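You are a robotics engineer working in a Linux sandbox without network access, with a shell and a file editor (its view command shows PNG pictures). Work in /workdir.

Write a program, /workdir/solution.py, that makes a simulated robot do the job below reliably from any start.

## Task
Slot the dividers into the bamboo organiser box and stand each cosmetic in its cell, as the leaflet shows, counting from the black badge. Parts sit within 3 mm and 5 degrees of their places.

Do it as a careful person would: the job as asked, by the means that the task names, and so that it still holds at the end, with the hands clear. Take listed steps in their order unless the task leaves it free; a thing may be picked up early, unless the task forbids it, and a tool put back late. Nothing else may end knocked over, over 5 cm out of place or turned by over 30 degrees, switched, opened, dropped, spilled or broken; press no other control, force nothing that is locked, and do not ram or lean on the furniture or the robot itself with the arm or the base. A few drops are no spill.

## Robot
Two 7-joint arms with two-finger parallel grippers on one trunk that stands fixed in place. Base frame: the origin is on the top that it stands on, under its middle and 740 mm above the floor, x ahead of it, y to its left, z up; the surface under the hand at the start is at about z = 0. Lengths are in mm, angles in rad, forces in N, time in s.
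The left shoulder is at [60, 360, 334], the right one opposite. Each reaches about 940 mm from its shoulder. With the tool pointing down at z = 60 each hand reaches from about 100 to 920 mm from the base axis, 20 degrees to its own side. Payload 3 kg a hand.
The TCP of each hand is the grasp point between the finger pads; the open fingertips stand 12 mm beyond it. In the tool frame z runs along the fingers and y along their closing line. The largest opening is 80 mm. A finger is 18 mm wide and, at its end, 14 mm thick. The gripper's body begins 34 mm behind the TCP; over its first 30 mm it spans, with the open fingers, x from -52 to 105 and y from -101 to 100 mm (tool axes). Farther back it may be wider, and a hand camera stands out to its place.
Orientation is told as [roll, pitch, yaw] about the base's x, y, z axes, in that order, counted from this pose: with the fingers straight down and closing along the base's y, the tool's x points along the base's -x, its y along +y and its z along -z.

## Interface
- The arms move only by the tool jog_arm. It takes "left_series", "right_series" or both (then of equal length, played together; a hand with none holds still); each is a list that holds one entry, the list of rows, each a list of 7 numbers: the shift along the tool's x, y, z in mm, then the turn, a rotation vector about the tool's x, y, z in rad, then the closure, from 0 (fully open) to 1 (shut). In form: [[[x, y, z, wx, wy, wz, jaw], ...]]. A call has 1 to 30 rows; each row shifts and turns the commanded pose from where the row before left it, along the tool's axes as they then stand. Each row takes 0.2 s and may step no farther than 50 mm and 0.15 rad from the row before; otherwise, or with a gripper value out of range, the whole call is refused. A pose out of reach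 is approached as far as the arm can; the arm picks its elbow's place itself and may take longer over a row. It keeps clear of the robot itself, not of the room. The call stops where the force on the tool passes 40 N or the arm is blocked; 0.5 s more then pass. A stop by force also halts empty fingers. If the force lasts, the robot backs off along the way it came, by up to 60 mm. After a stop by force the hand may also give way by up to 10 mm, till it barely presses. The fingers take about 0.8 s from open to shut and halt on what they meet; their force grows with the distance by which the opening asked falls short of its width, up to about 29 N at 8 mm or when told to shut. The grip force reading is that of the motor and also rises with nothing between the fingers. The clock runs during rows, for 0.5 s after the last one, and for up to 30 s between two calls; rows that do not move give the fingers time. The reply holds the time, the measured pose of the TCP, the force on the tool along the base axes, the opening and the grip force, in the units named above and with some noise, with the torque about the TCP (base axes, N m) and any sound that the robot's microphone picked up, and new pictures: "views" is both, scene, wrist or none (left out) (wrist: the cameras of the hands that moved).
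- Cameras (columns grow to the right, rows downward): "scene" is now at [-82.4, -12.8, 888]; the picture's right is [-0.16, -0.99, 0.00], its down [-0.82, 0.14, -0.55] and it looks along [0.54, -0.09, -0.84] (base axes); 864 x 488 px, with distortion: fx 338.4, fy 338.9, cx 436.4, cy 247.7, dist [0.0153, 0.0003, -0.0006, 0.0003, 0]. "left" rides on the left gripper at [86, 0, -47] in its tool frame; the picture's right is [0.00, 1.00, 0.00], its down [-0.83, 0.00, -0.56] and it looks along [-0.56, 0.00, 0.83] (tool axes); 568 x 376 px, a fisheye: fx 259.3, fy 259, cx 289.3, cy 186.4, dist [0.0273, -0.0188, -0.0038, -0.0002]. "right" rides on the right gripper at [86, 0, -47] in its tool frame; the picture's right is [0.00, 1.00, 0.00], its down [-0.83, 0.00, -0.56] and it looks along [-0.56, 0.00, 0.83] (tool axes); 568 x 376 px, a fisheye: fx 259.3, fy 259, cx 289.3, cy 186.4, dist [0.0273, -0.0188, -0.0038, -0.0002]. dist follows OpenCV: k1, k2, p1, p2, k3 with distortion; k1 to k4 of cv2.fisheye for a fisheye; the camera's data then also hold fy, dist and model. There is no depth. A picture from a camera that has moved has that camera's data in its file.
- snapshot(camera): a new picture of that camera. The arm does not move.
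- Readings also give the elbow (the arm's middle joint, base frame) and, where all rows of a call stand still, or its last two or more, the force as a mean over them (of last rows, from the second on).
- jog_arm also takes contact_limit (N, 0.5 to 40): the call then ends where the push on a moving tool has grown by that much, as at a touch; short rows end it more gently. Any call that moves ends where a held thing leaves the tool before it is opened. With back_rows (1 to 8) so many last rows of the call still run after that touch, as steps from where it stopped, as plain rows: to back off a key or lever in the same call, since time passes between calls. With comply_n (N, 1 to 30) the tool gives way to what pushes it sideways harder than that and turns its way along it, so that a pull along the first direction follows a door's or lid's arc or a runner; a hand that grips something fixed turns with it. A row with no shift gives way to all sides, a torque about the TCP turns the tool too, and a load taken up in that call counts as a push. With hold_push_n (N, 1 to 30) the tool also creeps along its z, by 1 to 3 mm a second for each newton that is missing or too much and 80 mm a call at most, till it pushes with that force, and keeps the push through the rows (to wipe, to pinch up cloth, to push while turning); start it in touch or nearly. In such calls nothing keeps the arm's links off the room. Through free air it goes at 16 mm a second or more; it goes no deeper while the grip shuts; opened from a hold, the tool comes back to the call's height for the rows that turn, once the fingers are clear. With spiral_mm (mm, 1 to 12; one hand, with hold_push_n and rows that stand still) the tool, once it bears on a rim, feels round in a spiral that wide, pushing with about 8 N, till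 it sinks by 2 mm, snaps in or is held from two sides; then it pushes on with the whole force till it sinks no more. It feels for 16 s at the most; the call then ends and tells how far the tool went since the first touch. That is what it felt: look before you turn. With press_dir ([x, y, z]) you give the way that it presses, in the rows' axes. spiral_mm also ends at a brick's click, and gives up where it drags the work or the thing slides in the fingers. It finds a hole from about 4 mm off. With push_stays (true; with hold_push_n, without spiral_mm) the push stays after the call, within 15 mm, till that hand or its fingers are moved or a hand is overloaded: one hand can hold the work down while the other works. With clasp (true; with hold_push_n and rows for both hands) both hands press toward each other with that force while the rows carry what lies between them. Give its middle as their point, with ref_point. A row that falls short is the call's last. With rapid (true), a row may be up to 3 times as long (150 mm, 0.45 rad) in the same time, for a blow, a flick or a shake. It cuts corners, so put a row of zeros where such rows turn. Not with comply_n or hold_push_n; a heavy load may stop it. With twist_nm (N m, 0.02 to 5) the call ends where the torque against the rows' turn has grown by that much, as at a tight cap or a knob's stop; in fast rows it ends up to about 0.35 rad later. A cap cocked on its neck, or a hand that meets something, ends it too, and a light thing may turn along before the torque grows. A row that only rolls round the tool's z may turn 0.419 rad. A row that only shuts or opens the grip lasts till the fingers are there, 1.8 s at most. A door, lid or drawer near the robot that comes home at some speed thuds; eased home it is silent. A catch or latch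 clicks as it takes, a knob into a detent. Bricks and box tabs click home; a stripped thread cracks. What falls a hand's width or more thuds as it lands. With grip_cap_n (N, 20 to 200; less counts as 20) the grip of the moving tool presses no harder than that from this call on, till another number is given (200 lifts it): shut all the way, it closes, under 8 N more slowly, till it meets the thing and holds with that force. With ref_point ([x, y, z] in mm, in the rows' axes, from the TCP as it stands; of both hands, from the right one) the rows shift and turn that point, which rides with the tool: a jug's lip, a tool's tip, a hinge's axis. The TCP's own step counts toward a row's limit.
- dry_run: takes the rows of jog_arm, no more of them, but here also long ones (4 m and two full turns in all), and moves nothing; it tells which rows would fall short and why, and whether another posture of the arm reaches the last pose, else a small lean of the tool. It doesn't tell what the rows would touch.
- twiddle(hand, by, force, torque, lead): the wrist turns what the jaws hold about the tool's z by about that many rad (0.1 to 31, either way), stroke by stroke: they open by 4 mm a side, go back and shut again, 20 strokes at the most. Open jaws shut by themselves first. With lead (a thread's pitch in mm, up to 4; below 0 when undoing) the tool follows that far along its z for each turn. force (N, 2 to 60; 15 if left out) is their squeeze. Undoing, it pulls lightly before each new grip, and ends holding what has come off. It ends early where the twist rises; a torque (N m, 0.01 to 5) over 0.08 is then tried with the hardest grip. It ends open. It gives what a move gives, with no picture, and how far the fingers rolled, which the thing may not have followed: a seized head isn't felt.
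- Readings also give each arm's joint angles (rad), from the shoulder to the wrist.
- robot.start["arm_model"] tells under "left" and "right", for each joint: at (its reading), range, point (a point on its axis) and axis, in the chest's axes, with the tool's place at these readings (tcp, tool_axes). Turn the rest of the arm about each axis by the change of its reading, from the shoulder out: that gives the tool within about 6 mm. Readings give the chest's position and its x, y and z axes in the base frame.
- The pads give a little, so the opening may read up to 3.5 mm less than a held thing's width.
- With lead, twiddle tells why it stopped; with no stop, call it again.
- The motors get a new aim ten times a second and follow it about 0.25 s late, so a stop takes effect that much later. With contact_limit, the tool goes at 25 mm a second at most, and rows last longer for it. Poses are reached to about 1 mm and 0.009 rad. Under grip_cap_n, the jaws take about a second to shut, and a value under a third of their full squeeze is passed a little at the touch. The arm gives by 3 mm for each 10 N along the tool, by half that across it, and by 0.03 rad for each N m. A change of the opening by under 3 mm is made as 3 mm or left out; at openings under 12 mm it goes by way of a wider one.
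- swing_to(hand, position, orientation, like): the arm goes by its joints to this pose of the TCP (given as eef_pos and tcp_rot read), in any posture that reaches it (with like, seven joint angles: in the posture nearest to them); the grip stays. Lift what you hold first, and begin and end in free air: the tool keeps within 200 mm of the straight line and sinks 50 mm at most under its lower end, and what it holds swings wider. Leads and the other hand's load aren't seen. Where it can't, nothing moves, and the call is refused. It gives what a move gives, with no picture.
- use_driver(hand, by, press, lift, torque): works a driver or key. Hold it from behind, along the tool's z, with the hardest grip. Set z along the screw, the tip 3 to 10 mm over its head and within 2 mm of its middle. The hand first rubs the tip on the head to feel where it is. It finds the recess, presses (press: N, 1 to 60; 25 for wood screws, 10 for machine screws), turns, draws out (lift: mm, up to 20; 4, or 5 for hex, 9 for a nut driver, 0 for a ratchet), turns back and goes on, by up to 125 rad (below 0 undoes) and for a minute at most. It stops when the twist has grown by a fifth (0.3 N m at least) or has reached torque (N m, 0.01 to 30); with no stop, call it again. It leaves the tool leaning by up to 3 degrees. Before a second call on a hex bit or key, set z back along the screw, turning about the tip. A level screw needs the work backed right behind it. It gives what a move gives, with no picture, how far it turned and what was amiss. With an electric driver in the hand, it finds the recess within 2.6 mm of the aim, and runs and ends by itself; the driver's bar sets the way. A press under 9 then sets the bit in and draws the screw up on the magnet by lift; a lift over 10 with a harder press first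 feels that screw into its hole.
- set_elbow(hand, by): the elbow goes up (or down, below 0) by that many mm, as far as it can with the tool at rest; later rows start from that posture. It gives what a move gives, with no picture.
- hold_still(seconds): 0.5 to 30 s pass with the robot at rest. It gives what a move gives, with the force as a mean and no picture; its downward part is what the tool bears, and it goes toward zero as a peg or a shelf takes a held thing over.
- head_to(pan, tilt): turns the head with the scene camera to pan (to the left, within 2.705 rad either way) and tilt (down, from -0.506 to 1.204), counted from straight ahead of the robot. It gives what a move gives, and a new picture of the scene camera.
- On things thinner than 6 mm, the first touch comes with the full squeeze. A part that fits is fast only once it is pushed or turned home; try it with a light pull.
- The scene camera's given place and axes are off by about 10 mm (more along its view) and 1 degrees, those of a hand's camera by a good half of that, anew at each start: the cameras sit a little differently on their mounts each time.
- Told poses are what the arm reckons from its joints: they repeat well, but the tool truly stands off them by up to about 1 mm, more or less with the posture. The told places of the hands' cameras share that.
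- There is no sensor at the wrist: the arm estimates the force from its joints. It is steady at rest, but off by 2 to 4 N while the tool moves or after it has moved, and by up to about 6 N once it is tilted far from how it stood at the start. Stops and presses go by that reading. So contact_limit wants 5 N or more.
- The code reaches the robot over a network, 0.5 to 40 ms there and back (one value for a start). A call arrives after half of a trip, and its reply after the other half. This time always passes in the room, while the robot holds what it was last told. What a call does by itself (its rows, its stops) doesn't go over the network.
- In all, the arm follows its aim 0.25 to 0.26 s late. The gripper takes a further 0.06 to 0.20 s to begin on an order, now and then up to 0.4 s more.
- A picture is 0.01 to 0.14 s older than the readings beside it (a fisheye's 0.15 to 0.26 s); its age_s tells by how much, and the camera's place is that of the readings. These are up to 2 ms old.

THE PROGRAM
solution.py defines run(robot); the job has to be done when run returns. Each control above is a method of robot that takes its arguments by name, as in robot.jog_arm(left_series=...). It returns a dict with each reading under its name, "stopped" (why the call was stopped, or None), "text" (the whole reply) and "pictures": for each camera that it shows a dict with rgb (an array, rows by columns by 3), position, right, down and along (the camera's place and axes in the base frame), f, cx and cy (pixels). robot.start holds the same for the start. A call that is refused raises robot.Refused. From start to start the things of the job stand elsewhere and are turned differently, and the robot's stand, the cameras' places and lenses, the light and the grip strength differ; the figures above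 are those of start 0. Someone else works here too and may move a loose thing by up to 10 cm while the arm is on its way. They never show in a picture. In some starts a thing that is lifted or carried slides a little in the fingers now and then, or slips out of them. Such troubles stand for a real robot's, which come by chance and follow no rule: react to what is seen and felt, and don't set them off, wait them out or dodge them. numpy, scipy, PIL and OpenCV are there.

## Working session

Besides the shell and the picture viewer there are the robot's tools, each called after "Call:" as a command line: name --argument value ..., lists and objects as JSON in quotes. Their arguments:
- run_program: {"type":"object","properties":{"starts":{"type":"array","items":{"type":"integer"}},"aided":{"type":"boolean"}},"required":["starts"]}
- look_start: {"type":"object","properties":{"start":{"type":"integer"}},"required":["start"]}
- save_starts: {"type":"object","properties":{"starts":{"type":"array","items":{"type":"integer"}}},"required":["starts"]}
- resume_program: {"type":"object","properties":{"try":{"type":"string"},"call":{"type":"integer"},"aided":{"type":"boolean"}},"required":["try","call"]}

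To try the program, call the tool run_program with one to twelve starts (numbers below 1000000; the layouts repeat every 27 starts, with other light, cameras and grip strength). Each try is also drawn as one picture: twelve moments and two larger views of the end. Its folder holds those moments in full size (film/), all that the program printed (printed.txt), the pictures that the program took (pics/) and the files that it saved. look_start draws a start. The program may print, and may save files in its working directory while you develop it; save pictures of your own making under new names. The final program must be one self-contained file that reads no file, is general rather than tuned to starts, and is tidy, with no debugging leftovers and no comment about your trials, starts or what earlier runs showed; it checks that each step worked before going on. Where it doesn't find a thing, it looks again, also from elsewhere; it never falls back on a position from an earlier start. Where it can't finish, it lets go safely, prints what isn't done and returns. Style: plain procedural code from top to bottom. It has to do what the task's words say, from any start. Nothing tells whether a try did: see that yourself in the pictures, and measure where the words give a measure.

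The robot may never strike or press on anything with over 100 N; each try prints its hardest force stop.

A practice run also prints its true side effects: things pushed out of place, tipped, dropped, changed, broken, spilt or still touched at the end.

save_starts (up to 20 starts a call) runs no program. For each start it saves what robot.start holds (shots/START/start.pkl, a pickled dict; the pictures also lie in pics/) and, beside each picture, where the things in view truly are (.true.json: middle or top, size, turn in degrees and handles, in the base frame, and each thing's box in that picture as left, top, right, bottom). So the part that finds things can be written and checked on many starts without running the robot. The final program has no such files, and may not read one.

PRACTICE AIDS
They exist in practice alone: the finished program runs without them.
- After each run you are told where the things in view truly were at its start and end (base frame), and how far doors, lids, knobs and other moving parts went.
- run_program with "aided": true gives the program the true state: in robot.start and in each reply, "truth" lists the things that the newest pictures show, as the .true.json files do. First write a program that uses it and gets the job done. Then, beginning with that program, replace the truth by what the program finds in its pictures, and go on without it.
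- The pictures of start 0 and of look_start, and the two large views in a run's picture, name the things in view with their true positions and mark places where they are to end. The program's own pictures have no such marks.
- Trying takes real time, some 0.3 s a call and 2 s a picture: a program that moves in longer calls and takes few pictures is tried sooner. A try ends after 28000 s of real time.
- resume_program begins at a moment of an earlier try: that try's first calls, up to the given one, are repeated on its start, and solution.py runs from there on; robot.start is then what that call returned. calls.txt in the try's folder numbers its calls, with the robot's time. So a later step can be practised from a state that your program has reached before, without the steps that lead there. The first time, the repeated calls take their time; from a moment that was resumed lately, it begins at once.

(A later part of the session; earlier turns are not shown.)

```bash
cd /workdir && cat src/a_model.py src/b_vision.py
```

```text
"""Slots the dividers into the bamboo organiser and stands each cosmetic in its cell.

The hand cameras are calibrated on the rim of the empty box, the plan is read from the leaflet
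and the parts are found by fitting their shapes to pictures. Lengths are in mm, angles in rad,
and a pose is a 4 x 4 matrix. `job` holds all that is known of the robot and the table.
"""
import contextlib
import itertools
from types import SimpleNamespace

import cv2
import numpy as np
from scipy import ndimage, optimize
from scipy.spatial import KDTree
from scipy.spatial.transform import Rotation

UP = np.array([0.0, 0.0, 1.0])
POINT_DOWN = np.diag([-1.0, 1.0, -1.0, 1.0])

# The box has its origin in the middle of its rim and its badge on the -y wall.
BOX_HEIGHT = 42.0
BOX_DEPTH = 36.0
BOX_OUTER = (84.0, 64.0)
BOX_INNER = (78.0, 58.0)
CELLS = [(x, y) for y in (40, 0, -40) for x in (-60, -20, 20, 60)]
STEPS = ("long divider", "short divider", "varnish", "lipstick", "balm")

# Dividers: half length, colour, notches along the length, the edge they open to, slots (x, y, yaw).
DIVIDERS = {
    "long divider": (77.5, "white", (-40, 0, 40), 1, [(0, 20, 0), (0, -20, 0)]),
    "short divider": (57.5, "black", (-20, 20), -1, [(x, 0, np.pi / 2) for x in (0, -40, 40)]),
}
KIT = [(kind, colour) for kind, colours in (("varnish", "red teal purple yellow"), ("lipstick", "pink red orange"),
                                            ("balm", "green blue yellow")) for colour in colours.split()]
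# Cosmetics: the profile from foot to top as (radius, height, colour of the stretch up to there).
PROFILES = {
    "varnish": [(0, 0, None), (13.6, 0, "own"), (14.9, 29, "own"), (8.2, 38, "own"),
                (8.2, 74, "black"), (0, 74, "black")],
    "lipstick": [(0, 0, None), (10.6, 0, "own"), (12.2, 26, "own"), (11.6, 32.3, "gold"),
                 (11.5, 76, "own"), (0, 76, "own")],
    "balm": [(0, 0, None), (14.7, 0, "white"), (14.7, 30, "white"), (14.1, 30.5, "white"),
             (14.1, 59.5, "own"), (11.5, 62, "own"), (0, 62, "own")],
}
# Ranges of hue (degrees) and saturation, in a picture that is balanced on the mat.
HUES = {"pink": (-45, 0, 0.3, 0.6), "red": (-14, 12, 0.53, 1), "orange": (11, 34, 0.53, 1),
        "yellow": (30, 70, 0.4, 1), "green": (85, 145, 0.25, 1), "teal": (150, 203, 0.2, 1),
        "blue": (205, 257, 0.25, 1), "purple": (255, 314, 0.33, 1), "gold": (8, 60, 0.3, 1)}
# Colour labels are bits, so that a pixel of doubtful colour can carry two.
LABELS = {name: 1 << i for i, name in enumerate(["mat", "white", "black", *HUES])}
MAT_COLOUR = np.array([1.112, 0.890, 1.0])


# The hand camera's place in the tool frame, and its line of sight clear of the fingers.
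EYE = np.array([86.0, 0.0, -47.0])
SIGHT = np.array([-0.37, 0.0, 0.93])
REST_POSTURE = [-0.7, -0.5, 0.0, 2.5, 0.0, 1.1, -0.7]

# How freely a fit may shift along and turn about three axes.
FIXED = (0.5, 0.5, 0.01, 1e-4, 1e-4, 0.003)
ON_TABLE = (30, 30, 0.01, 1e-4, 1e-4, 0.3)
IN_SLOT = (0.5, 0.5, 3, 0.01, 0.03, 0.003)
SWIVELLING = (3, 2, 6, 0.01, 0.2, 0.01)
SLIDING = (0.1, 1.0, 4, 0.01, 0.001, 0.01)
SETTLING = (1, 0.5, 0.5, 0.005, 0.005, 0.005)
ANY_WAY = (10, 10, 10, 0.4, 0.4, 0.4)
# Confidence in a fit: enough to go by, and enough to look no further.
LIKELY, SURE = 0.25, 0.42
MOST_TRIES = 10


# ---------------------------------------------------------------- geometry

def pose(place=(0, 0, 0), turn=(0, 0, 0)):
    frame = np.eye(4)
    frame[:3, :3] = Rotation.from_rotvec(turn).as_matrix()
    frame[:3, 3] = place
    return frame


def tool_pose(place, yaw, pitch=0.0, roll=0.0):
    return pose(place, (0, 0, yaw)) @ pose(turn=(roll, pitch, 0)) @ POINT_DOWN


def out_of(frame, points):
    return np.asarray(points) @ frame[:3, :3].T + frame[:3, 3]


def into(frame, points):
    return (points - frame[:3, 3]) @ frame[:3, :3]


def between(first, second):
    """The second pose as seen from the first."""
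    return np.linalg.solve(first, second)


def unit(vectors):
    return vectors / (np.linalg.norm(vectors, axis=-1, keepdims=True) + 1e-9)


def turn_of(frame):
    return Rotation.from_matrix(frame[:3, :3]).as_rotvec()


def yaw_of(frame):
    return np.arctan2(frame[1, 0], frame[0, 0])


def tilt_of(frame):
    return np.arccos(np.clip(frame[2, 2], -1, 1))


def wrapped(angle):
    return (angle + np.pi) % (2 * np.pi) - np.pi


def spaced(low, high, step):
    return np.linspace(low, high, int(np.ceil(abs(high - low) / step)) + 1)


def lattice(xs, ys, zs):
    return np.stack(np.meshgrid(xs, ys, zs, indexing="ij"), -1).astype(float)


def block_points(low, high, step):
    return lattice(*[spaced(a, b, step) for a, b in zip(low, high)]).reshape(-1, 3)


# ---------------------------------------------------------------- shapes

def new_thing(kind, colour, blocks, skin, edges, sides=(), seams=(), **more):
    """A thing's shape in its own frame.

    blocks: corner pairs that enclose it. skin: rows of point, normal and label. edges: rows of
    point, the normals of the two faces that meet there and label. sides: rows of height, radius
    and label along a round wall. seams: rows of point and the label above it where colours meet.
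    """
    return SimpleNamespace(
        kind=kind, colour=colour, blocks=np.array(blocks, float), skin=np.array(skin, float),
        edges=np.array(edges, float), sides=np.array(sides, float).reshape(-1, 3),
        seams=np.array(seams, float).reshape(-1, 4),
        pose=None, last_seen=None, goal=None, placed=False, tries=0, doubted=0, **more)


def new_obstacle(kind, low, high, step, frame):
    thing = new_thing(kind, None, [(low, high)], block_points(low, high, step), [])
    thing.pose = frame
    return thing


def new_box():
    (a, b), (c, d) = BOX_OUTER, BOX_INNER
    walls = [((x0, y0, -BOX_HEIGHT), (x1, y1, 0)) for x0, x1, y0, y1 in
             ((-a, a, -b, -d), (-a, a, d, b), (-a, -c, -d, d), (c, a, -d, d))]
    edges = []
    for (half_x, half_y), facing in ((BOX_OUTER, 1), (BOX_INNER, -1)):
        for side in (-1, 1):
            edges += [(x, side * half_y, 0, 0, side * facing, 0, *UP, 0)
                      for x in spaced(4 - half_x, half_x - 4, 3)]
            edges += [(side * half_x, y, 0, side * facing, 0, 0, *UP, 0)
                      for y in spaced(4 - half_y, half_y - 4, 3)]
    skin = np.vstack([block_points(*wall, 6) for wall in walls])
    return new_thing("box", "bamboo", walls, skin, edges)


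def new_divider(kind):
    half, colour, notches, notch_side, _ = DIVIDERS[kind]
    label = LABELS[colour]
    skin, edges = [], []
    for x in spaced(3 - half, half - 3, 5):
        whole = min(abs(x - notch) for notch in notches) > 5
        for side in (-1, 1):
            if whole or side != notch_side:
                skin.append((x, 0, 18 * side, 0, 0, side, label))
                for face in (-1, 1):
                    skin += [(x, 2 * face, z * side, 0, face, 0, label) for z in (4, 13)]
                    edges.append((x, 2 * face, 18 * side, 0, face, 0, 0, 0, side, label))
    for end, side in itertools.product((-1, 1), repeat=2):
        skin += [(end * half, 0, z * side, end, 0, 0, label) for z in (4, 10, 16)]
        edges += [(end * half, 2 * side, z, end, 0, 0, 0, side, 0, label) for z in spaced(-15, 15, 3)]
        for y in spaced(-1, 1, 0.4):
            edges += [(end * half, y, 16.5 * side, end, 0, 0, end, 0, side, label),
                      (end * (half - 1.5), y, 18 * side, end, 0, side, 0, 0, side, label)]
    return new_thing(kind, colour, [((-half, -2, -18), (half, 2, 18))], skin, edges,
                     height=36.0, half=half, neck=4.0)


def new_cosmetic(kind, colour):
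    profile = PROFILES[kind]
    height = profile[-1][1]
    corners = np.array([(radius, z - height / 2) for radius, z, _ in profile])
    normals = unit(np.diff(corners, axis=0))[:, ::-1] * (1, -1)
    spokes = [np.array([[np.cos(a), 0], [np.sin(a), 0], [0, 1]]) for a in np.arange(20) * np.pi / 10]
    blocks, skin, edges, sides, seams = [], [], [], [], []
    for i, (low, high, normal) in enumerate(zip(corners, corners[1:], normals)):
        label = LABELS[profile[i + 1][2].replace("own", colour)]
        count = int(np.ceil(np.linalg.norm(high - low) / 6))
        for share in (np.arange(count) + 0.5) / count:
            skin += [(*spoke @ (low + share * (high - low)), *spoke @ normal, label) for spoke in spokes]
        if high[1] > low[1]:
            radius = (low[0] + high[0]) / 2
            blocks.append(((-radius, -radius, low[1]), (radius, radius, high[1])))
        if normal[0] > 0.99:
            sides += [(z, np.interp(z, corners[:, 1], corners[:, 0]), label)
                      for z in spaced(low[1] + 2, high[1] - 2, 3)]
        if i and normals[i - 1] @ (high - low) < 0:
            edges += [(*spoke @ low, *spoke @ normals[i - 1], *spoke @ normal, label) for spoke in spokes]
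        if i and profile[i][2] != profile[i + 1][2]:
            seams += [(*spoke @ low, label) for spoke in spokes]
    return new_thing(kind, colour, blocks, skin, edges, sides, seams,
                     height=float(height), half=corners[:, 0].max(), neck=2 * sides[-1][1])


def hand_blocks(gap):
    """The gripper with its camera and wrist, in the tool frame."""
    blocks = [((-20, -101, -55), (20, 101, -34)), ((-25, -101, -75), (25, 101, -55)),
              ((-31, -101, -105), (31, 101, -75)), ((-52, -18, -92), (-25, 18, -42)),
              ((74, -14, -85), (108, 14, -41)), ((25, -8, -100), (80, 8, -64)),
              ((-52, -52, -280), (52, 52, -105))]
    for thick, low, high in ((14, -8, 12), (17, -13, -8), (21, -19, -13), (26, -34, -19)):
        blocks += [((-9.5, gap / 2, low), (9.5, gap / 2 + thick, high)),
                   ((-9.5, -gap / 2 - thick, low), (9.5, -gap / 2, high))]
    return np.array(blocks, float)


def hand_skin(gap):
    return np.vstack([block_points(low, high, max(8, min(high - low) / 4)) for low, high in hand_blocks(gap)])


def name_of(thing):
    return f"{thing.colour} {thing.kind}"


def others(job, *left_out):
    """All things whose place is known, but for the given ones."""
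    return [thing for thing in (job.box, *job.parts, *job.fixtures, *(arm.hand for arm in job.arms))
            if thing.pose is not None and not any(thing is other for other in left_out)]


# ---------------------------------------------------------------- pictures

def hue_and_saturation(image):
    hsv = cv2.cvtColor(image.astype(np.float32), cv2.COLOR_RGB2HSV)
    return (hsv[..., 0] + 46) % 360 - 46, hsv[..., 1]


def mat_coloured(rgb):
    red, green, blue = np.moveaxis(rgb / (rgb.mean(-1, keepdims=True) + 1), -1, 0)
    magenta = (red + blue) / 2 - green
    return ((magenta > 0.09) & (magenta < 0.25) & (red - blue > -0.15) & (red - blue < 0.45)
            & (rgb.mean(-1) > 45))


def label_pixels(image):
    hue, saturation = hue_and_saturation(image)
    value = image.max(-1)
    magenta = (image[..., 0] + image[..., 2] - 2 * image[..., 1]) / (2 * image.mean(-1) + 1e-3)
    dark = value < np.clip(0.72 * cv2.blur(value, (41, 41)), 0.48, 0.7)
    masks = {"mat": (magenta > 0.09) & (saturation < 0.36),
             "white": (magenta < 0.1) & (saturation < 0.33) & (value > 0.45),
             "black": (dark | ((value < 0.85) & (magenta < 0.09))) & (saturation < 0.4)}
    for colour, (low, high, least, most) in HUES.items():
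        masks[colour] = ((hue >= low) & (hue < high) & (saturation > least) & (saturation <= most)
                         & (saturation * value > 0.13))
    return sum(LABELS[name] * mask for name, mask in masks.items()).astype(np.uint16)


def new_view(picture, camera):
    """Balances a picture on the mat's colour and labels its pixels."""
    raw = cv2.GaussianBlur(picture["rgb"].astype(np.float32), (0, 0), 0.6)
    smooth = cv2.GaussianBlur(raw, (0, 0), 0.8)
    mat = smooth[mat_coloured(smooth) & (smooth.max(-1) < 245)]
    if len(mat) > 2500:
        camera.gain = (MAT_COLOUR / np.median(mat, axis=0)).astype(np.float32)
    axes = np.stack([picture["right"], picture["down"], picture["along"]], 1)
    view = SimpleNamespace(
        camera=camera, told=pose(picture["position"], Rotation.from_matrix(axes).as_rotvec()),
        focal=np.array([picture["f"], picture.get("fy", picture["f"])]),
        centre=np.array([picture["cx"], picture["cy"]]), dist=picture.get("dist", [0] * 4),
        fisheye=picture.get("model") == "fisheye", gain=camera.gain,
        image=raw * camera.gain, labels=label_pixels(smooth * camera.gain))
    view.pose = view.told @ camera.mount
    view.valid = np.pad(np.ones(np.subtract(raw.shape[:2], 4), bool), 2)
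    if view.fisheye:
        rows, columns = np.indices(view.valid.shape)
        view.valid &= np.hypot(columns - view.centre[0], rows - view.centre[1]) < 1.03 * view.focal[0]
        fingertip = project(view, out_of(view.told, (0, 30, 92)))
        view.valid &= rows < fingertip[1] - 8
    return view


def project(view, points):
    local = into(view.pose, points)
    radius = np.hypot(local[..., 0], local[..., 1]) + 1e-9
    if view.fisheye:
        spread, terms = np.arctan2(radius, local[..., 2]), view.dist[:4]
    else:
        spread, terms = np.minimum(radius / np.maximum(local[..., 2], 1), 3), view.dist[:2]
    scale = spread * np.polyval([*terms[::-1], 1], np.minimum(spread ** 2, 2.5)) / radius
    return view.centre + view.focal * local[..., :2] * scale[..., None]


def labels_at(view, points):
    """The labels of the pixels that show these points, and which of the points are in view."""
    rows, columns = view.labels.shape
    pixels = np.clip(np.rint(project(view, points)), 0, (columns - 1, rows - 1)).astype(int)
    return view.labels[pixels[..., 1], pixels[..., 0]], view.valid[pixels[..., 1], pixels[..., 0]]


def colours_at(view, points):
    """The colours seen at a two-dimensional array of points."""
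    return cv2.remap(view.image, project(view, points).astype(np.float32), None, cv2.INTER_CUBIC)


def in_sight(job, view, points, thing=None):
    """Which points are in the picture and not hidden by any known thing but the given one."""
    visible = labels_at(view, points)[1]
    for other in others(job, thing, view.camera.hand):
        if not visible.any():
            break
        start = into(other.pose, points)[:, None, None]
        ray = into(other.pose, view.pose[:3, 3]) - start + 1e-9
        hits = (other.blocks - start) / ray
        enter, leave = hits.min(2).max(-1), hits.max(2).min(-1)
        visible &= ~((enter < leave) & (leave > 0.01) & (enter < 1)).any(1)
    return visible


# ---------------------------------------------------------------- fitting shapes to pictures

def outline(job, view, thing, frame, creases=False):
    """Visible points of a thing's outline, the outward directions across it, and their labels."""
    eye = into(frame, view.pose[:3, 3])
    points, first, second, labels = np.split(thing.edges, (3, 6, 9), axis=1)
    across = unit(np.cross(np.cross(first, second), eye - points))
    if thing is job.box:
        across *= np.sign((across * first).sum(1))[:, None]
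        rows = np.hstack([points, across, labels])
    else:
        across *= np.sign((across * (first + second)).sum(1))[:, None]
        faces_seen = sum((normal * (eye - points)).sum(1) > 0 for normal in (first, second))
        rows = np.hstack([points, across, labels])[(faces_seen == 1) | (creases & (faces_seen == 2))]
    heights, radii, labels = thing.sides[thing.sides[:, 1] < 0.8 * np.hypot(*eye[:2])].T
    for side in (-1, 1):
        angle = np.arctan2(eye[1], eye[0]) + side * np.arccos(radii / (np.hypot(*eye[:2]) + 1e-9))
        cos, sin = np.cos(angle), np.sin(angle)
        rows = np.vstack([rows, np.stack([radii * cos, radii * sin, heights, cos, sin, 0 * cos, labels], 1)])
    points, labels = np.split(thing.seams, [3], axis=1)
    rays, normals = unit(eye - points), unit(points * (1, 1, 0))
    seams = np.hstack([points, unit(np.cross(np.cross(UP, normals), rays)), labels])
    rows = np.vstack([rows, seams[(rays * normals).sum(1) > 0.25]])
    rows = rows[in_sight(job, view, out_of(frame, rows[:, :3]), thing)]
    return out_of(frame, rows[:, :3]), rows[:, 3:6] @ frame[:3, :3].T, rows[:, 6].astype(int)


def match_edges(job, view, thing, frame, reach):
    """Looks up to `reach` pixels across the outline for the true edges.

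    Gives the points that found one, the directions across (scaled to pixels per mm), the offsets
    in pixels and the number of points that were tried.
    """
    points, across, labels = outline(job, view, thing, frame, reach <= 2 and thing.kind in DIVIDERS)
    if not len(points):
        return points, across, labels, 0
    pixel = np.maximum(np.linalg.norm(points - view.pose[:3, 3], axis=1, keepdims=True), 160) / view.focal[0]
    step = max(0.25, reach / 16)
    offsets = np.arange(-reach - 4 * step, reach + 4.5 * step, step)
    line = points[:, None] + offsets[:, None] * (across * pixel)[:, None]
    colours = colours_at(view, line)
    drop = colours[:, :-8] - colours[:, 8:]
    strength = np.linalg.norm(drop, axis=-1)
    if reach > 2 and thing is job.box:
        strength = drop[..., 1] - drop[..., 2]
    elif reach > 2:
        own = ndimage.uniform_filter1d(1.0 * (labels_at(view, line)[0] & labels[:, None] > 0), 7)
        strength = np.minimum(strength, 0.4) * (0.15 + own[:, :-8] - own[:, 8:])
    strength = ndimage.gaussian_filter1d(strength * (1 - 0.15 * (offsets[4:-4] / reach) ** 2), 1)
    best = np.clip(strength.argmax(1), 1, strength.shape[1] - 2)
    before, peak, after = (strength[np.arange(len(best)), best + k] for k in (-1, 0, 1))
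    found = (peak > 0.05) & (peak > before) & (peak >= after)
    offset = offsets[best + 4] + step * (after - before) / np.maximum(4 * peak - 2 * (before + after), 1e-6)
    return points[found], (across / pixel)[found], offset[found], len(points)


def solve_robustly(slopes, offsets, scale, drift, spread):
    """The step that explains most offsets, while drift plus step stays within about `spread`."""
    step = np.zeros(len(spread))
    stiffness = 1 / np.square(spread)
    for loosening in (4, 3, 2, 1, 1, 1):
        weighted = slopes.T / ((scale * loosening) ** 2 + (offsets - slopes @ step) ** 2) / 4
        step = np.linalg.solve(weighted @ slopes + np.diag(stiffness), weighted @ offsets - stiffness * drift)
    return step


def shifted(frame, step):
    """A pose moved by a shift and a turn about its own origin, both in base axes."""
    return pose(frame[:3, 3] + step[:3], step[3:6]) @ pose(-frame[:3, 3]) @ frame


def fit(job, views, thing, frame, spread, reaches=(10, 6, 4, 2, 2), axes=np.eye(3)):
    """Moves a pose onto the edges in the pictures. `spread` tells how freely it may shift along
    and turn about each of `axes`. Gives the pose and the share of the outline that matches."""
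    drift, match = np.zeros(6), 0.0
    for reach in reaches:
        *found, tried = zip(*[match_edges(job, view, thing, frame, reach) for view in views])
        points, across, offsets = map(np.concatenate, found)
        if len(points) < 8:
            return frame, 0.0
        slopes = np.hstack([across @ axes, np.cross(points - frame[:3, 3], across) @ axes])
        step = solve_robustly(slopes, offsets, reach / 5, drift, spread)
        frame = shifted(frame, np.r_[axes @ step[:3], axes @ step[3:]])
        drift += step
        match = np.sum(np.abs(offsets - slopes @ step) < 1.2) / sum(tried)
    return frame, match


def fit_mount(job, views, camera):
    """Fits the camera's seat on its hand together with the pose of the box."""
    spread = (100, 100, 100, 1e-4, 1e-4, 1, 6, 6, 6, 0.012, 0.012, 0.012)
    box = job.box
    for reach in (20, 20, 14, 10, 6, 4, 3, 2, 2, 2):
        slopes, offsets = [], []
        for view in views:
            points, across, offset, _ = match_edges(job, view, box, box.pose, reach)
            eye, axes = view.pose[:3, 3], view.pose[:3, :3]
            slopes.append(np.hstack([across, np.cross(points - box.pose[:3, 3], across),
                                     -across @ axes, -np.cross(points - eye, across) @ axes]))
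            offsets.append(offset)
        drift = np.r_[np.zeros(6), camera.mount[:3, 3], turn_of(camera.mount)]
        step = solve_robustly(np.vstack(slopes), np.concatenate(offsets), reach / 5, drift, spread)
        box.pose = shifted(box.pose, step[:6] * (1, 1, 1, 0, 0, 1))
        camera.mount = camera.mount @ pose(step[6:9], step[9:])
        for view in views:
            view.pose = view.told @ camera.mount


def likeness(job, views, thing, frame):
    """How well the colours in and round the outline agree with the thing being at this pose,
    from 0 to 1, or None where too little of it would be seen."""
    points, normals = out_of(frame, thing.skin[:, :3]), thing.skin[:, 3:6] @ frame[:3, :3].T
    wanted, agreeing, spilling = [], [], []
    for view in views:
        facing = (normals * unit(view.pose[:3, 3] - points)).sum(1) > 0.25
        facing[facing] = in_sight(job, view, points[facing], thing)
        labels = thing.skin[facing, 6].astype(int)
        wanted += list(labels)
        agreeing += list(labels_at(view, points[facing])[0] & labels > 0)
        rim, across, labels = outline(job, view, thing, frame)
        spilling += list(labels_at(view, rim + 4 * across)[0] & labels > 0)
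    wanted, agreeing = np.array(wanted), np.array(agreeing)
    if np.sum(wanted == LABELS[thing.colour]) < 12 or len(spilling) < 12:
        return None
    labels, counts = np.unique(wanted, return_counts=True)
    shares = [max(agreeing[wanted == label].mean(), 0.05) for label in labels]
    return np.exp(np.average(np.log(shares), weights=np.sqrt(counts))) * (1 - np.mean(spilling))
```

```bash
cd /workdir && cat src/c_search.py src/d_motion.py
```

```text
# ---------------------------------------------------------------- finding parts

def label_share(views, points, labels):
    """For each point, the share of the views showing it in which it has its label."""
    hits = count = 0
    for view in views:
        seen, valid = labels_at(view, points)
        hits, count = hits + (valid & (seen & labels > 0)), count + valid
    return hits / np.maximum(count, min(len(views), 3))


def on_mat(job, points, margin):
    return (np.abs(into(job.mat, points)[..., :2]) < job.mat_half + margin).all(-1)


def over_box(job, points, margin=0):
    return (np.abs(into(job.box.pose, points)[..., :2]) < np.add(BOX_OUTER, margin)).all(-1)


def taken(job, points, part, margin):
    """Which points lie within a known thing other than the part."""
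    within = np.zeros(len(points), bool)
    for thing in others(job, part):
        local = into(thing.pose, points)[:, None]
        within |= ((local > thing.blocks[:, 0] - margin) & (local < thing.blocks[:, 1] + margin)).all(2).any(1)
    return within


def foot_of(part, frame):
    return out_of(frame, part.edges[:, :3])[:, 2].min()


def floor_at(job, points):
    """The height of the table, the mat or the box's floor under these points."""
    return job.level + np.where(over_box(job, points), BOX_HEIGHT - BOX_DEPTH, -8.0 * ~on_mat(job, points, 0))


def is_upright(part):
    return part.pose is not None and tilt_of(part.pose) < 0.07


def discount_table(job, views):
    """The table is pale too, so beside the mat only what is much brighter counts as white."""
    angles = np.arange(120) * np.pi / 60
    border = np.clip(1.5 * np.c_[np.cos(angles), np.sin(angles), 0 * angles], -1, 1)
    edge, table = (out_of(job.mat, border * (*(job.mat_half + margin), 0)) for margin in (-3, 18))
    for view in views:
        values = colours_at(view, table[None])[0].max(1)[labels_at(view, table)[1]]
        if len(values):
            beside = cv2.fillPoly(np.ones(view.valid.shape), [np.int32(project(view, edge))], 0) > 0
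            view.labels[beside & (view.image.max(-1) < 1.17 * np.median(values))] &= ~np.uint16(LABELS["white"])


def guess_poses(job, views, part, near=None):
    """A few rough poses at which the part would cover pixels of its colours in all views:
    standing or lying anywhere, or in any attitude near a given place."""
    half = job.mat_half + (70 if part.kind in DIVIDERS else 150)
    grid = out_of(job.mat, block_points((*-half, 3), (*half, 63), 6))
    if near is not None:
        grid = grid[np.linalg.norm((grid - near)[:, :2], axis=1) < 110]
    grid = grid[label_share(views, grid, LABELS[part.colour]) > 0.25]
    grid = grid[~taken(job, grid, part, 3)]
    if not len(grid):
        return []
    _, patch, crowd = np.unique(grid[:, :2] // 40, axis=0, return_inverse=True, return_counts=True)
    weight = label_share(views, grid, LABELS[part.colour]) ** 6 / np.sqrt(crowd[patch.ravel()] + 10)
    dice, count = job.dice, 4000
    skin = dice.choice(part.skin, 48, replace=False)
    halo = skin[:16, :3] + 9 * skin[:16, 3:6] + 9 * unit(skin[:16, :3] / part.blocks.max((0, 1)))
    probes, labels = np.vstack([skin[:, :3] - 2 * skin[:, 3:6], halo]), np.r_[skin[:, 6], skin[:16, 6]].astype(int)

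    def rate(places, turns):
        points = places[:, None] + probes @ turns.transpose(0, 2, 1)
        share = label_share(views, points, labels)
        return (share * (points[..., 2] > floor_at(job, points) - 2))[:, :48].mean(1) - 0.7 * share[:, 48:].mean(1)

    angles = dice.uniform((-np.pi, -0.6, -np.pi), (np.pi, 0.6, np.pi), (count, 3))
    resting, lying = dice.random(count) < (1 if near is None else 0.3), dice.random(count) < 0.5
    angles[resting, 0], angles[resting, 1] = lying[resting] * np.pi / 2, 0
    turns = Rotation.from_euler("xyz", angles).as_matrix()
    anchors = dice.choice(part.skin[part.skin[:, 6] == LABELS[part.colour], :3], count) * (0.4, 0.4, 1)
    places = dice.choice(grid, count, p=weight / weight.sum()) - (turns @ anchors[..., None])[..., 0]
    places[resting, 2] = (floor_at(job, places) + np.where(lying, *part.blocks.max((0, 1))[1:]))[resting]
    scores = rate(places, turns)
    for stride, kept in zip(np.geomspace(8, 0.7, 50), np.geomspace(400, 60, 50).astype(int)):
        best = np.argsort(-scores)[:kept]
        places, turns, scores, resting = places[best], turns[best], scores[best], resting[best]
        steps = dice.normal(0, stride, (kept, 3, 2)) * (dice.random((kept, 3, 2)) < 0.4)
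        steps[:, 0] *= 3 if part.kind in DIVIDERS else 1
        steps = turns @ steps
        steps[resting] *= [(1, 0), (1, 0), (0, 1)]
        new_places, new_turns = places + steps[..., 0], Rotation.from_rotvec(steps[..., 1] / 35).as_matrix() @ turns
        new_scores = rate(new_places, new_turns)
        better = new_scores >= scores
        places[better], turns[better], scores[better] = new_places[better], new_turns[better], new_scores[better]
    guesses = []
    for i in np.argsort(-scores):
        if all(np.linalg.norm(places[i] - guess[:3, 3]) > (20 if near is None else 5) for guess in guesses):
            guesses.append(pose(places[i], Rotation.from_matrix(turns[i]).as_rotvec()))
    return guesses[:6]


def right_way_up(job, views, part, frame):
    """Of a divider's pose and the same upside down, the one whose notches show in the pictures."""
    _, _, notches, side, _ = DIVIDERS[part.kind]
    probes = np.array([[(x + aside, 0, side * z) for aside in (0, -9, 9)] for x in notches for z in (5, 8, 11, 14)])

    def notch_contrast(candidate):
        contrast = [0.0]
        for view in views:
            points = out_of(candidate, probes + (0, np.sign(into(candidate, view.pose[:3, 3])[1]), 0))
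            colours = colours_at(view, points)[in_sight(job, view, points[:, 0], part)]
            if abs(unit(into(candidate, view.pose[:3, 3]))[1]) > 0.3:
                contrast += list(np.linalg.norm(colours[:, 1:] - colours[:, :1], axis=2).min(1))
        return np.median(contrast)

    return max((frame, frame @ pose(turn=(np.pi, 0, 0))), key=lambda candidate: (
        notch_contrast(candidate) + 0.03 * candidate[2, 2]))


def at_rest(job, part, frame):
    """The nearest pose in which the part stands, on either end, or lies flat on the floor."""
    standing = abs(frame[2, 2]) > 0.7
    axis = frame[:3, 2] if standing else frame[:3, 1]
    if not standing and part.kind in PROFILES:
        axis = unit(UP - frame[:3, 2] * frame[2, 2])
    axis = axis * np.sign(axis[2])
    frame = shifted(frame, np.r_[0, 0, 0, unit(np.cross(axis, UP)) * np.arccos(min(axis[2], 1))])
    return pose(UP * (floor_at(job, frame[:3, 3]) - foot_of(part, frame))) @ frame


def refit(job, views, part, frame, spread, reaches=(6, 4, 3, 2, 2)):
    """Fits a part to the views. Gives the confidence in the fit, from 0 to 1, and the pose."""
    frame, match = fit(job, views, part, frame, spread, reaches)
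    if part.kind in DIVIDERS:
        frame = right_way_up(job, views, part, frame)
    core = out_of(frame, part.skin[:, :3] - 2 * part.skin[:, 3:6])
    buried = np.mean(taken(job, core, part, 0.5) | (core[:, 2] < floor_at(job, core) - 1))
    return match * (likeness(job, views, part, frame) or 0) * max(1 - 3 * buried, 0), frame


def surest(fits):
    return max(fits, key=lambda found: found[0])


def find_ends(job, views, part, confidence, frame):
    """A divider's long edges also match when it is shifted lengthwise, so this tries such shifts."""
    shifts = range(-40, 41, 8) if part.kind in DIVIDERS and confidence > 0.12 else ()
    return surest([(confidence, frame),
                   *(refit(job, views, part, frame @ pose((x, 0, 0)), ON_TABLE) for x in shifts)])


def best_fit(job, views, part, guesses):
    """The best fit near any of the guesses, with a leaning toward poses at rest."""
    fits = [(0.0, None)]
    for guess in guesses:
        confidence, frame = refit(job, views, part, guess, ANY_WAY)
        fits.append((0.88 * confidence, frame))
        fits += [refit(job, views, part, at_rest(job, part, start), ON_TABLE) for start in (guess, frame)]
    return find_ends(job, views, part, *surest(fits))


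def candidates(job, views, part):
    """Where the part may stand or lie, as pairs of confidence and pose."""
    def nearest(frame):
        return sorted(views, key=lambda view: np.linalg.norm(view.pose[:3, 3] - frame[:3, 3]))[:5]

    fits = [refit(job, nearest(guess), part, guess, ON_TABLE) for guess in guess_poses(job, views, part)]
    if fits:
        fits.append(find_ends(job, nearest(surest(fits)[1]), part, *surest(fits)))
    return [(confidence * newness(job, part, frame), frame) for confidence, frame in fits]


def newness(job, part, frame):
    """Discounts a look-alike beside the mat that has been lying there all along."""
    if on_mat(job, frame[:3, 3], -8):
        return 1.0
    return max(1 - 2 * (likeness(job, job.first_views, part, frame) or 0), 0.3)


# ---------------------------------------------------------------- moving the arms

def new_camera(hand=None):
    return SimpleNamespace(mount=np.eye(4), gain=np.full(3, 1 / 140, np.float32), hand=hand)


def new_arm(reply, name, side):
    hand = new_thing("hand", None, hand_blocks(30), hand_skin(36), [])
    hand.pose = told_pose(reply, name)
    return SimpleNamespace(
        name=name, side=side, shoulder=np.array([60.0, 360.0 * side, 334.0]), hand=hand,
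        camera=new_camera(hand), aim=hand.pose, gap=80.0, opening=reply[name + "_finger_gap"],
        swivel=0.0, twisted=False, load=None, grip=None, held_opening=0.0,
        rest=tool_pose((380, 620 * side, 370), 0), parked=False)


def told_pose(reply, name):
    turn = Rotation.from_euler("xyz", reply[name + "_tcp_rot"]).as_rotvec()
    return pose(reply[name + "_eef_pos"], turn) @ POINT_DOWN


def take_readings(job, reply):
    for arm in job.arms:
        arm.hand.pose, arm.opening = told_pose(reply, arm.name), reply[arm.name + "_finger_gap"]
        joints = np.abs(reply[arm.name + "_joint angles"])
        arm.swivel, arm.twisted = joints[2], joints[2] > 1.2 or joints[4] > 2
        if arm.load:
            arm.load.pose = arm.hand.pose @ arm.grip


def lose(part):
    part.last_seen, part.pose, part.placed = part.pose[:3, 3], None, False


def check_loads(job):
    for arm in job.arms:
        if arm.load and arm.opening < 0.5 * arm.held_opening:
            part, arm.load = arm.load, None
            lose(part)
            raise RuntimeError(f"the {name_of(part)} slipped out of the fingers")


def partner(job, arm):
    return job.arms[arm is job.arms[0]]


def arms_for(job, place):
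    """Both arms, first the one that is neither folded nor stretched at that place."""
    return sorted(job.arms, key=lambda arm: abs(np.linalg.norm((place - arm.shoulder)[:2]) - 470))


def easy_yaw(arm, place):
    """The hand's yaw at which the last joint is in the middle of its range."""
    ahead, aside, _ = place - arm.shoulder
    return np.arctan2(aside, ahead) - arm.side * np.pi / 4


def to_numbers(arm, frame):
    """A tool pose as place, lean (a rotation vector) and yaw within the last joint's range."""
    lean = unit(np.cross(-UP, frame[:3, 2])) * (np.pi - tilt_of(frame))
    yaw, easy = yaw_of(pose(turn=-lean) @ frame @ POINT_DOWN), easy_yaw(arm, frame[:3, 3])
    return np.r_[frame[:3, 3], lean, easy + wrapped(yaw - easy)]


def wrist_distance(arm, frame):
    wrist, along = backed(frame, 207)[:3, 3] - arm.shoulder, frame[:3, 2]
    return np.linalg.norm(wrist - 88 * unit(wrist - along * (wrist @ along)))


def within_range(arm, frame):
    """Whether a pose leaves the elbow and the last joint well short of their stops."""
    twist = to_numbers(arm, frame)[6] - easy_yaw(arm, frame[:3, 3])
    return 238 < wrist_distance(arm, frame) < 690 and abs(twist) < 2.75


def path_through(arm, frames, step, turn):
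    path = [frames[0]]
    for start, end in itertools.pairwise(to_numbers(arm, frame) for frame in frames):
        change = end - start
        count = max(np.linalg.norm(change[:3]) / step, (np.linalg.norm(change[3:6]) + abs(change[6])) / turn)
        for numbers in np.linspace(start, end, int(count) + 2)[1:]:
            path.append(pose(numbers[:3], numbers[3:6]) @ tool_pose((0, 0, 0), numbers[6]))
    return path


def series(arm, path):
    steps = [between(*pair) for pair in itertools.pairwise(path)]
    rows = [np.r_[step[:3, 3], turn_of(step), 1 - arm.gap / 80].tolist() for step in steps]
    return {arm.name + "_series": [rows]}


def raise_elbow(job, arm):
    """The elbow wanders sideways as the hand moves, and would end at the joints' stops."""
    if arm.swivel > 0.5:
        take_readings(job, job.robot.set_elbow(hand=arm.name, by=300))


def move(job, arm, *frames, gap=None, step=35, turn=0.14, touch=None):
    """Moves the hand through the given poses. With `touch` (N) it stops at a contact, and tells
    whether it did. Any other stop, a pose not reached or a lost load is an error."""
    arm.gap = arm.gap if gap is None else gap
    path = path_through(arm, [arm.aim, *frames], step, turn)
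    path.append(path[-1])
    options = {"contact_limit": touch} if touch else {}
    for first in range(0, len(path) - 1, 30):
        piece = path[first:first + 31]
        reply = job.robot.jog_arm(**series(arm, piece), **options)
        take_readings(job, reply)
        arm.parked = False
        miss = between(piece[-1], arm.hand.pose)
        astray = bool(reply["stopped"]) or np.linalg.norm(miss[:3, 3]) > 6 or np.linalg.norm(turn_of(miss)) > 0.06
        arm.aim = arm.hand.pose if astray else piece[-1] @ pose(0.3 * miss[:3, 3], 0.3 * turn_of(miss))
        check_loads(job)
        if astray and not touch:
            raise RuntimeError(f"the {arm.name} hand did not get to its aim: {reply['stopped']}")
        if astray:
            return True
        if not touch:
            raise_elbow(job, arm)
    return False


def raised(frame, height):
    return pose(UP * height) @ frame


def backed(frame, distance):
    return frame @ pose(-UP * distance)


def skin_of(things):
    return np.vstack([out_of(thing.pose, thing.skin[:, :3]) for thing in things] + [np.empty((0, 3))])


def room(points, frame, blocks, enough=30.0):
    """The least distance from the points to the blocks at this pose; below 0 where they overlap."""
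    local = into(frame, points)
    local = local[((local > blocks.min((0, 1)) - enough) & (local < blocks.max((0, 1)) + enough)).all(1)]
    for low, high in blocks:
        beyond = np.maximum(low - local, local - high)
        beyond = beyond[(beyond[:, 0] < enough) & (beyond[:, 1] < enough) & (beyond[:, 2] < enough)]
        distances = np.linalg.norm(np.maximum(beyond, 0), axis=1) + np.minimum(beyond.max(1), 0)
        enough = distances.min(initial=enough)
    return enough


def lowest(frame, blocks):
    return frame[2, 3] + (blocks * frame[2, :3]).min(1).sum(1).min()


def obstacles(job, *left_out):
    """Points on all known things but the hands and the given ones."""
    return skin_of(others(job, *left_out, *(arm.hand for arm in job.arms)))


def is_free(job, arm, points, frame, margin):
    bodies = [(frame, hand_blocks(max(arm.gap, arm.opening)))]
    if arm.load:
        bodies.append((frame @ arm.grip, arm.load.blocks))
    return all(room(points, *body, margin) >= margin and lowest(*body) > job.level + margin for body in bodies)


def route(job, arm, goal):
    """The poses that lead up, over everything on the way, and down to a goal; none if it is barred.
    The hand crosses pointing down, or the wrist could flip over between two leaning poses."""
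    points = skin_of(others(job, arm.hand, arm.load))
    upright = [tool_pose(frame[:3, 3], to_numbers(arm, frame)[6]) for frame in (arm.aim, goal) if frame[2, 2] > -0.975]
    for height in max(arm.aim[2, 3], goal[2, 3]) + np.arange(0, 300, 12):
        corners = [raised(frame, height - frame[2, 3]) for frame in (arm.aim, *upright, goal)]
        if all(is_free(job, arm, points, frame, 11) for frame in path_through(arm, corners, 18, 0.18)):
            return [*corners, goal]
    return []


def can_reach(job, arm, goal, *further):
    frames = route(job, arm, goal) if all(within_range(arm, frame) for frame in (goal, *further)) else []
    if not frames or wrist_distance(arm, frames[1]) > 700:
        return False
    path = path_through(arm, [arm.aim, *frames, *further], 200, 0.6)
    try:
        return "fall short" not in job.robot.dry_run(**series(arm, path))["text"]
    except job.robot.Refused:
        return False


def travel(job, arm, goal, gap=None):
    if goal is not arm.rest:
        park(job, partner(job, arm))
    frames = route(job, arm, goal)
    if not frames:
        raise RuntimeError(f"no free way for the {arm.name} hand")
    move(job, arm, *frames, gap=gap)


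def park(job, arm):
    """Takes an empty hand out of the way, by a swing of the joints if its arm has got twisted."""
    if arm.parked or arm.load:
        return
    if not arm.twisted or arm.aim[2, 3] < job.level + 150 or can_reach(job, arm, arm.rest):
        travel(job, arm, arm.rest)
    if arm.twisted:
        with contextlib.suppress(job.robot.Refused):
            take_readings(job, job.robot.swing_to(
                hand=arm.name, position=arm.rest[:3, 3].tolist(), orientation=[0, 0, 0], like=REST_POSTURE))
        arm.aim = arm.hand.pose
        travel(job, arm, arm.rest)
    arm.parked = True


def snap(job, arm):
    take_readings(job, job.robot.hold_still(seconds=0.7))
    return new_view(job.robot.snapshot(camera=arm.name)["pictures"][arm.name], arm.camera)


def look(job, target, yaw, pitch, distance, arms=None, roll=0.0, aside=0.0):
    """Aims a hand camera at a point. Gives a list with that view, or none if no hand gets there."""
    frame = tool_pose(target, yaw, pitch, roll) @ pose((0, aside, 0) - EYE - distance * SIGHT)
    for arm in arms or arms_for(job, target):
        idle_hands = [other.hand for other in job.arms if not other.load]
        if is_free(job, arm, skin_of(others(job, *idle_hands)), frame, 20):
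            park(job, partner(job, arm))
            if can_reach(job, arm, frame):
                travel(job, arm, frame, gap=60)
                return [snap(job, arm)]
    return []
```

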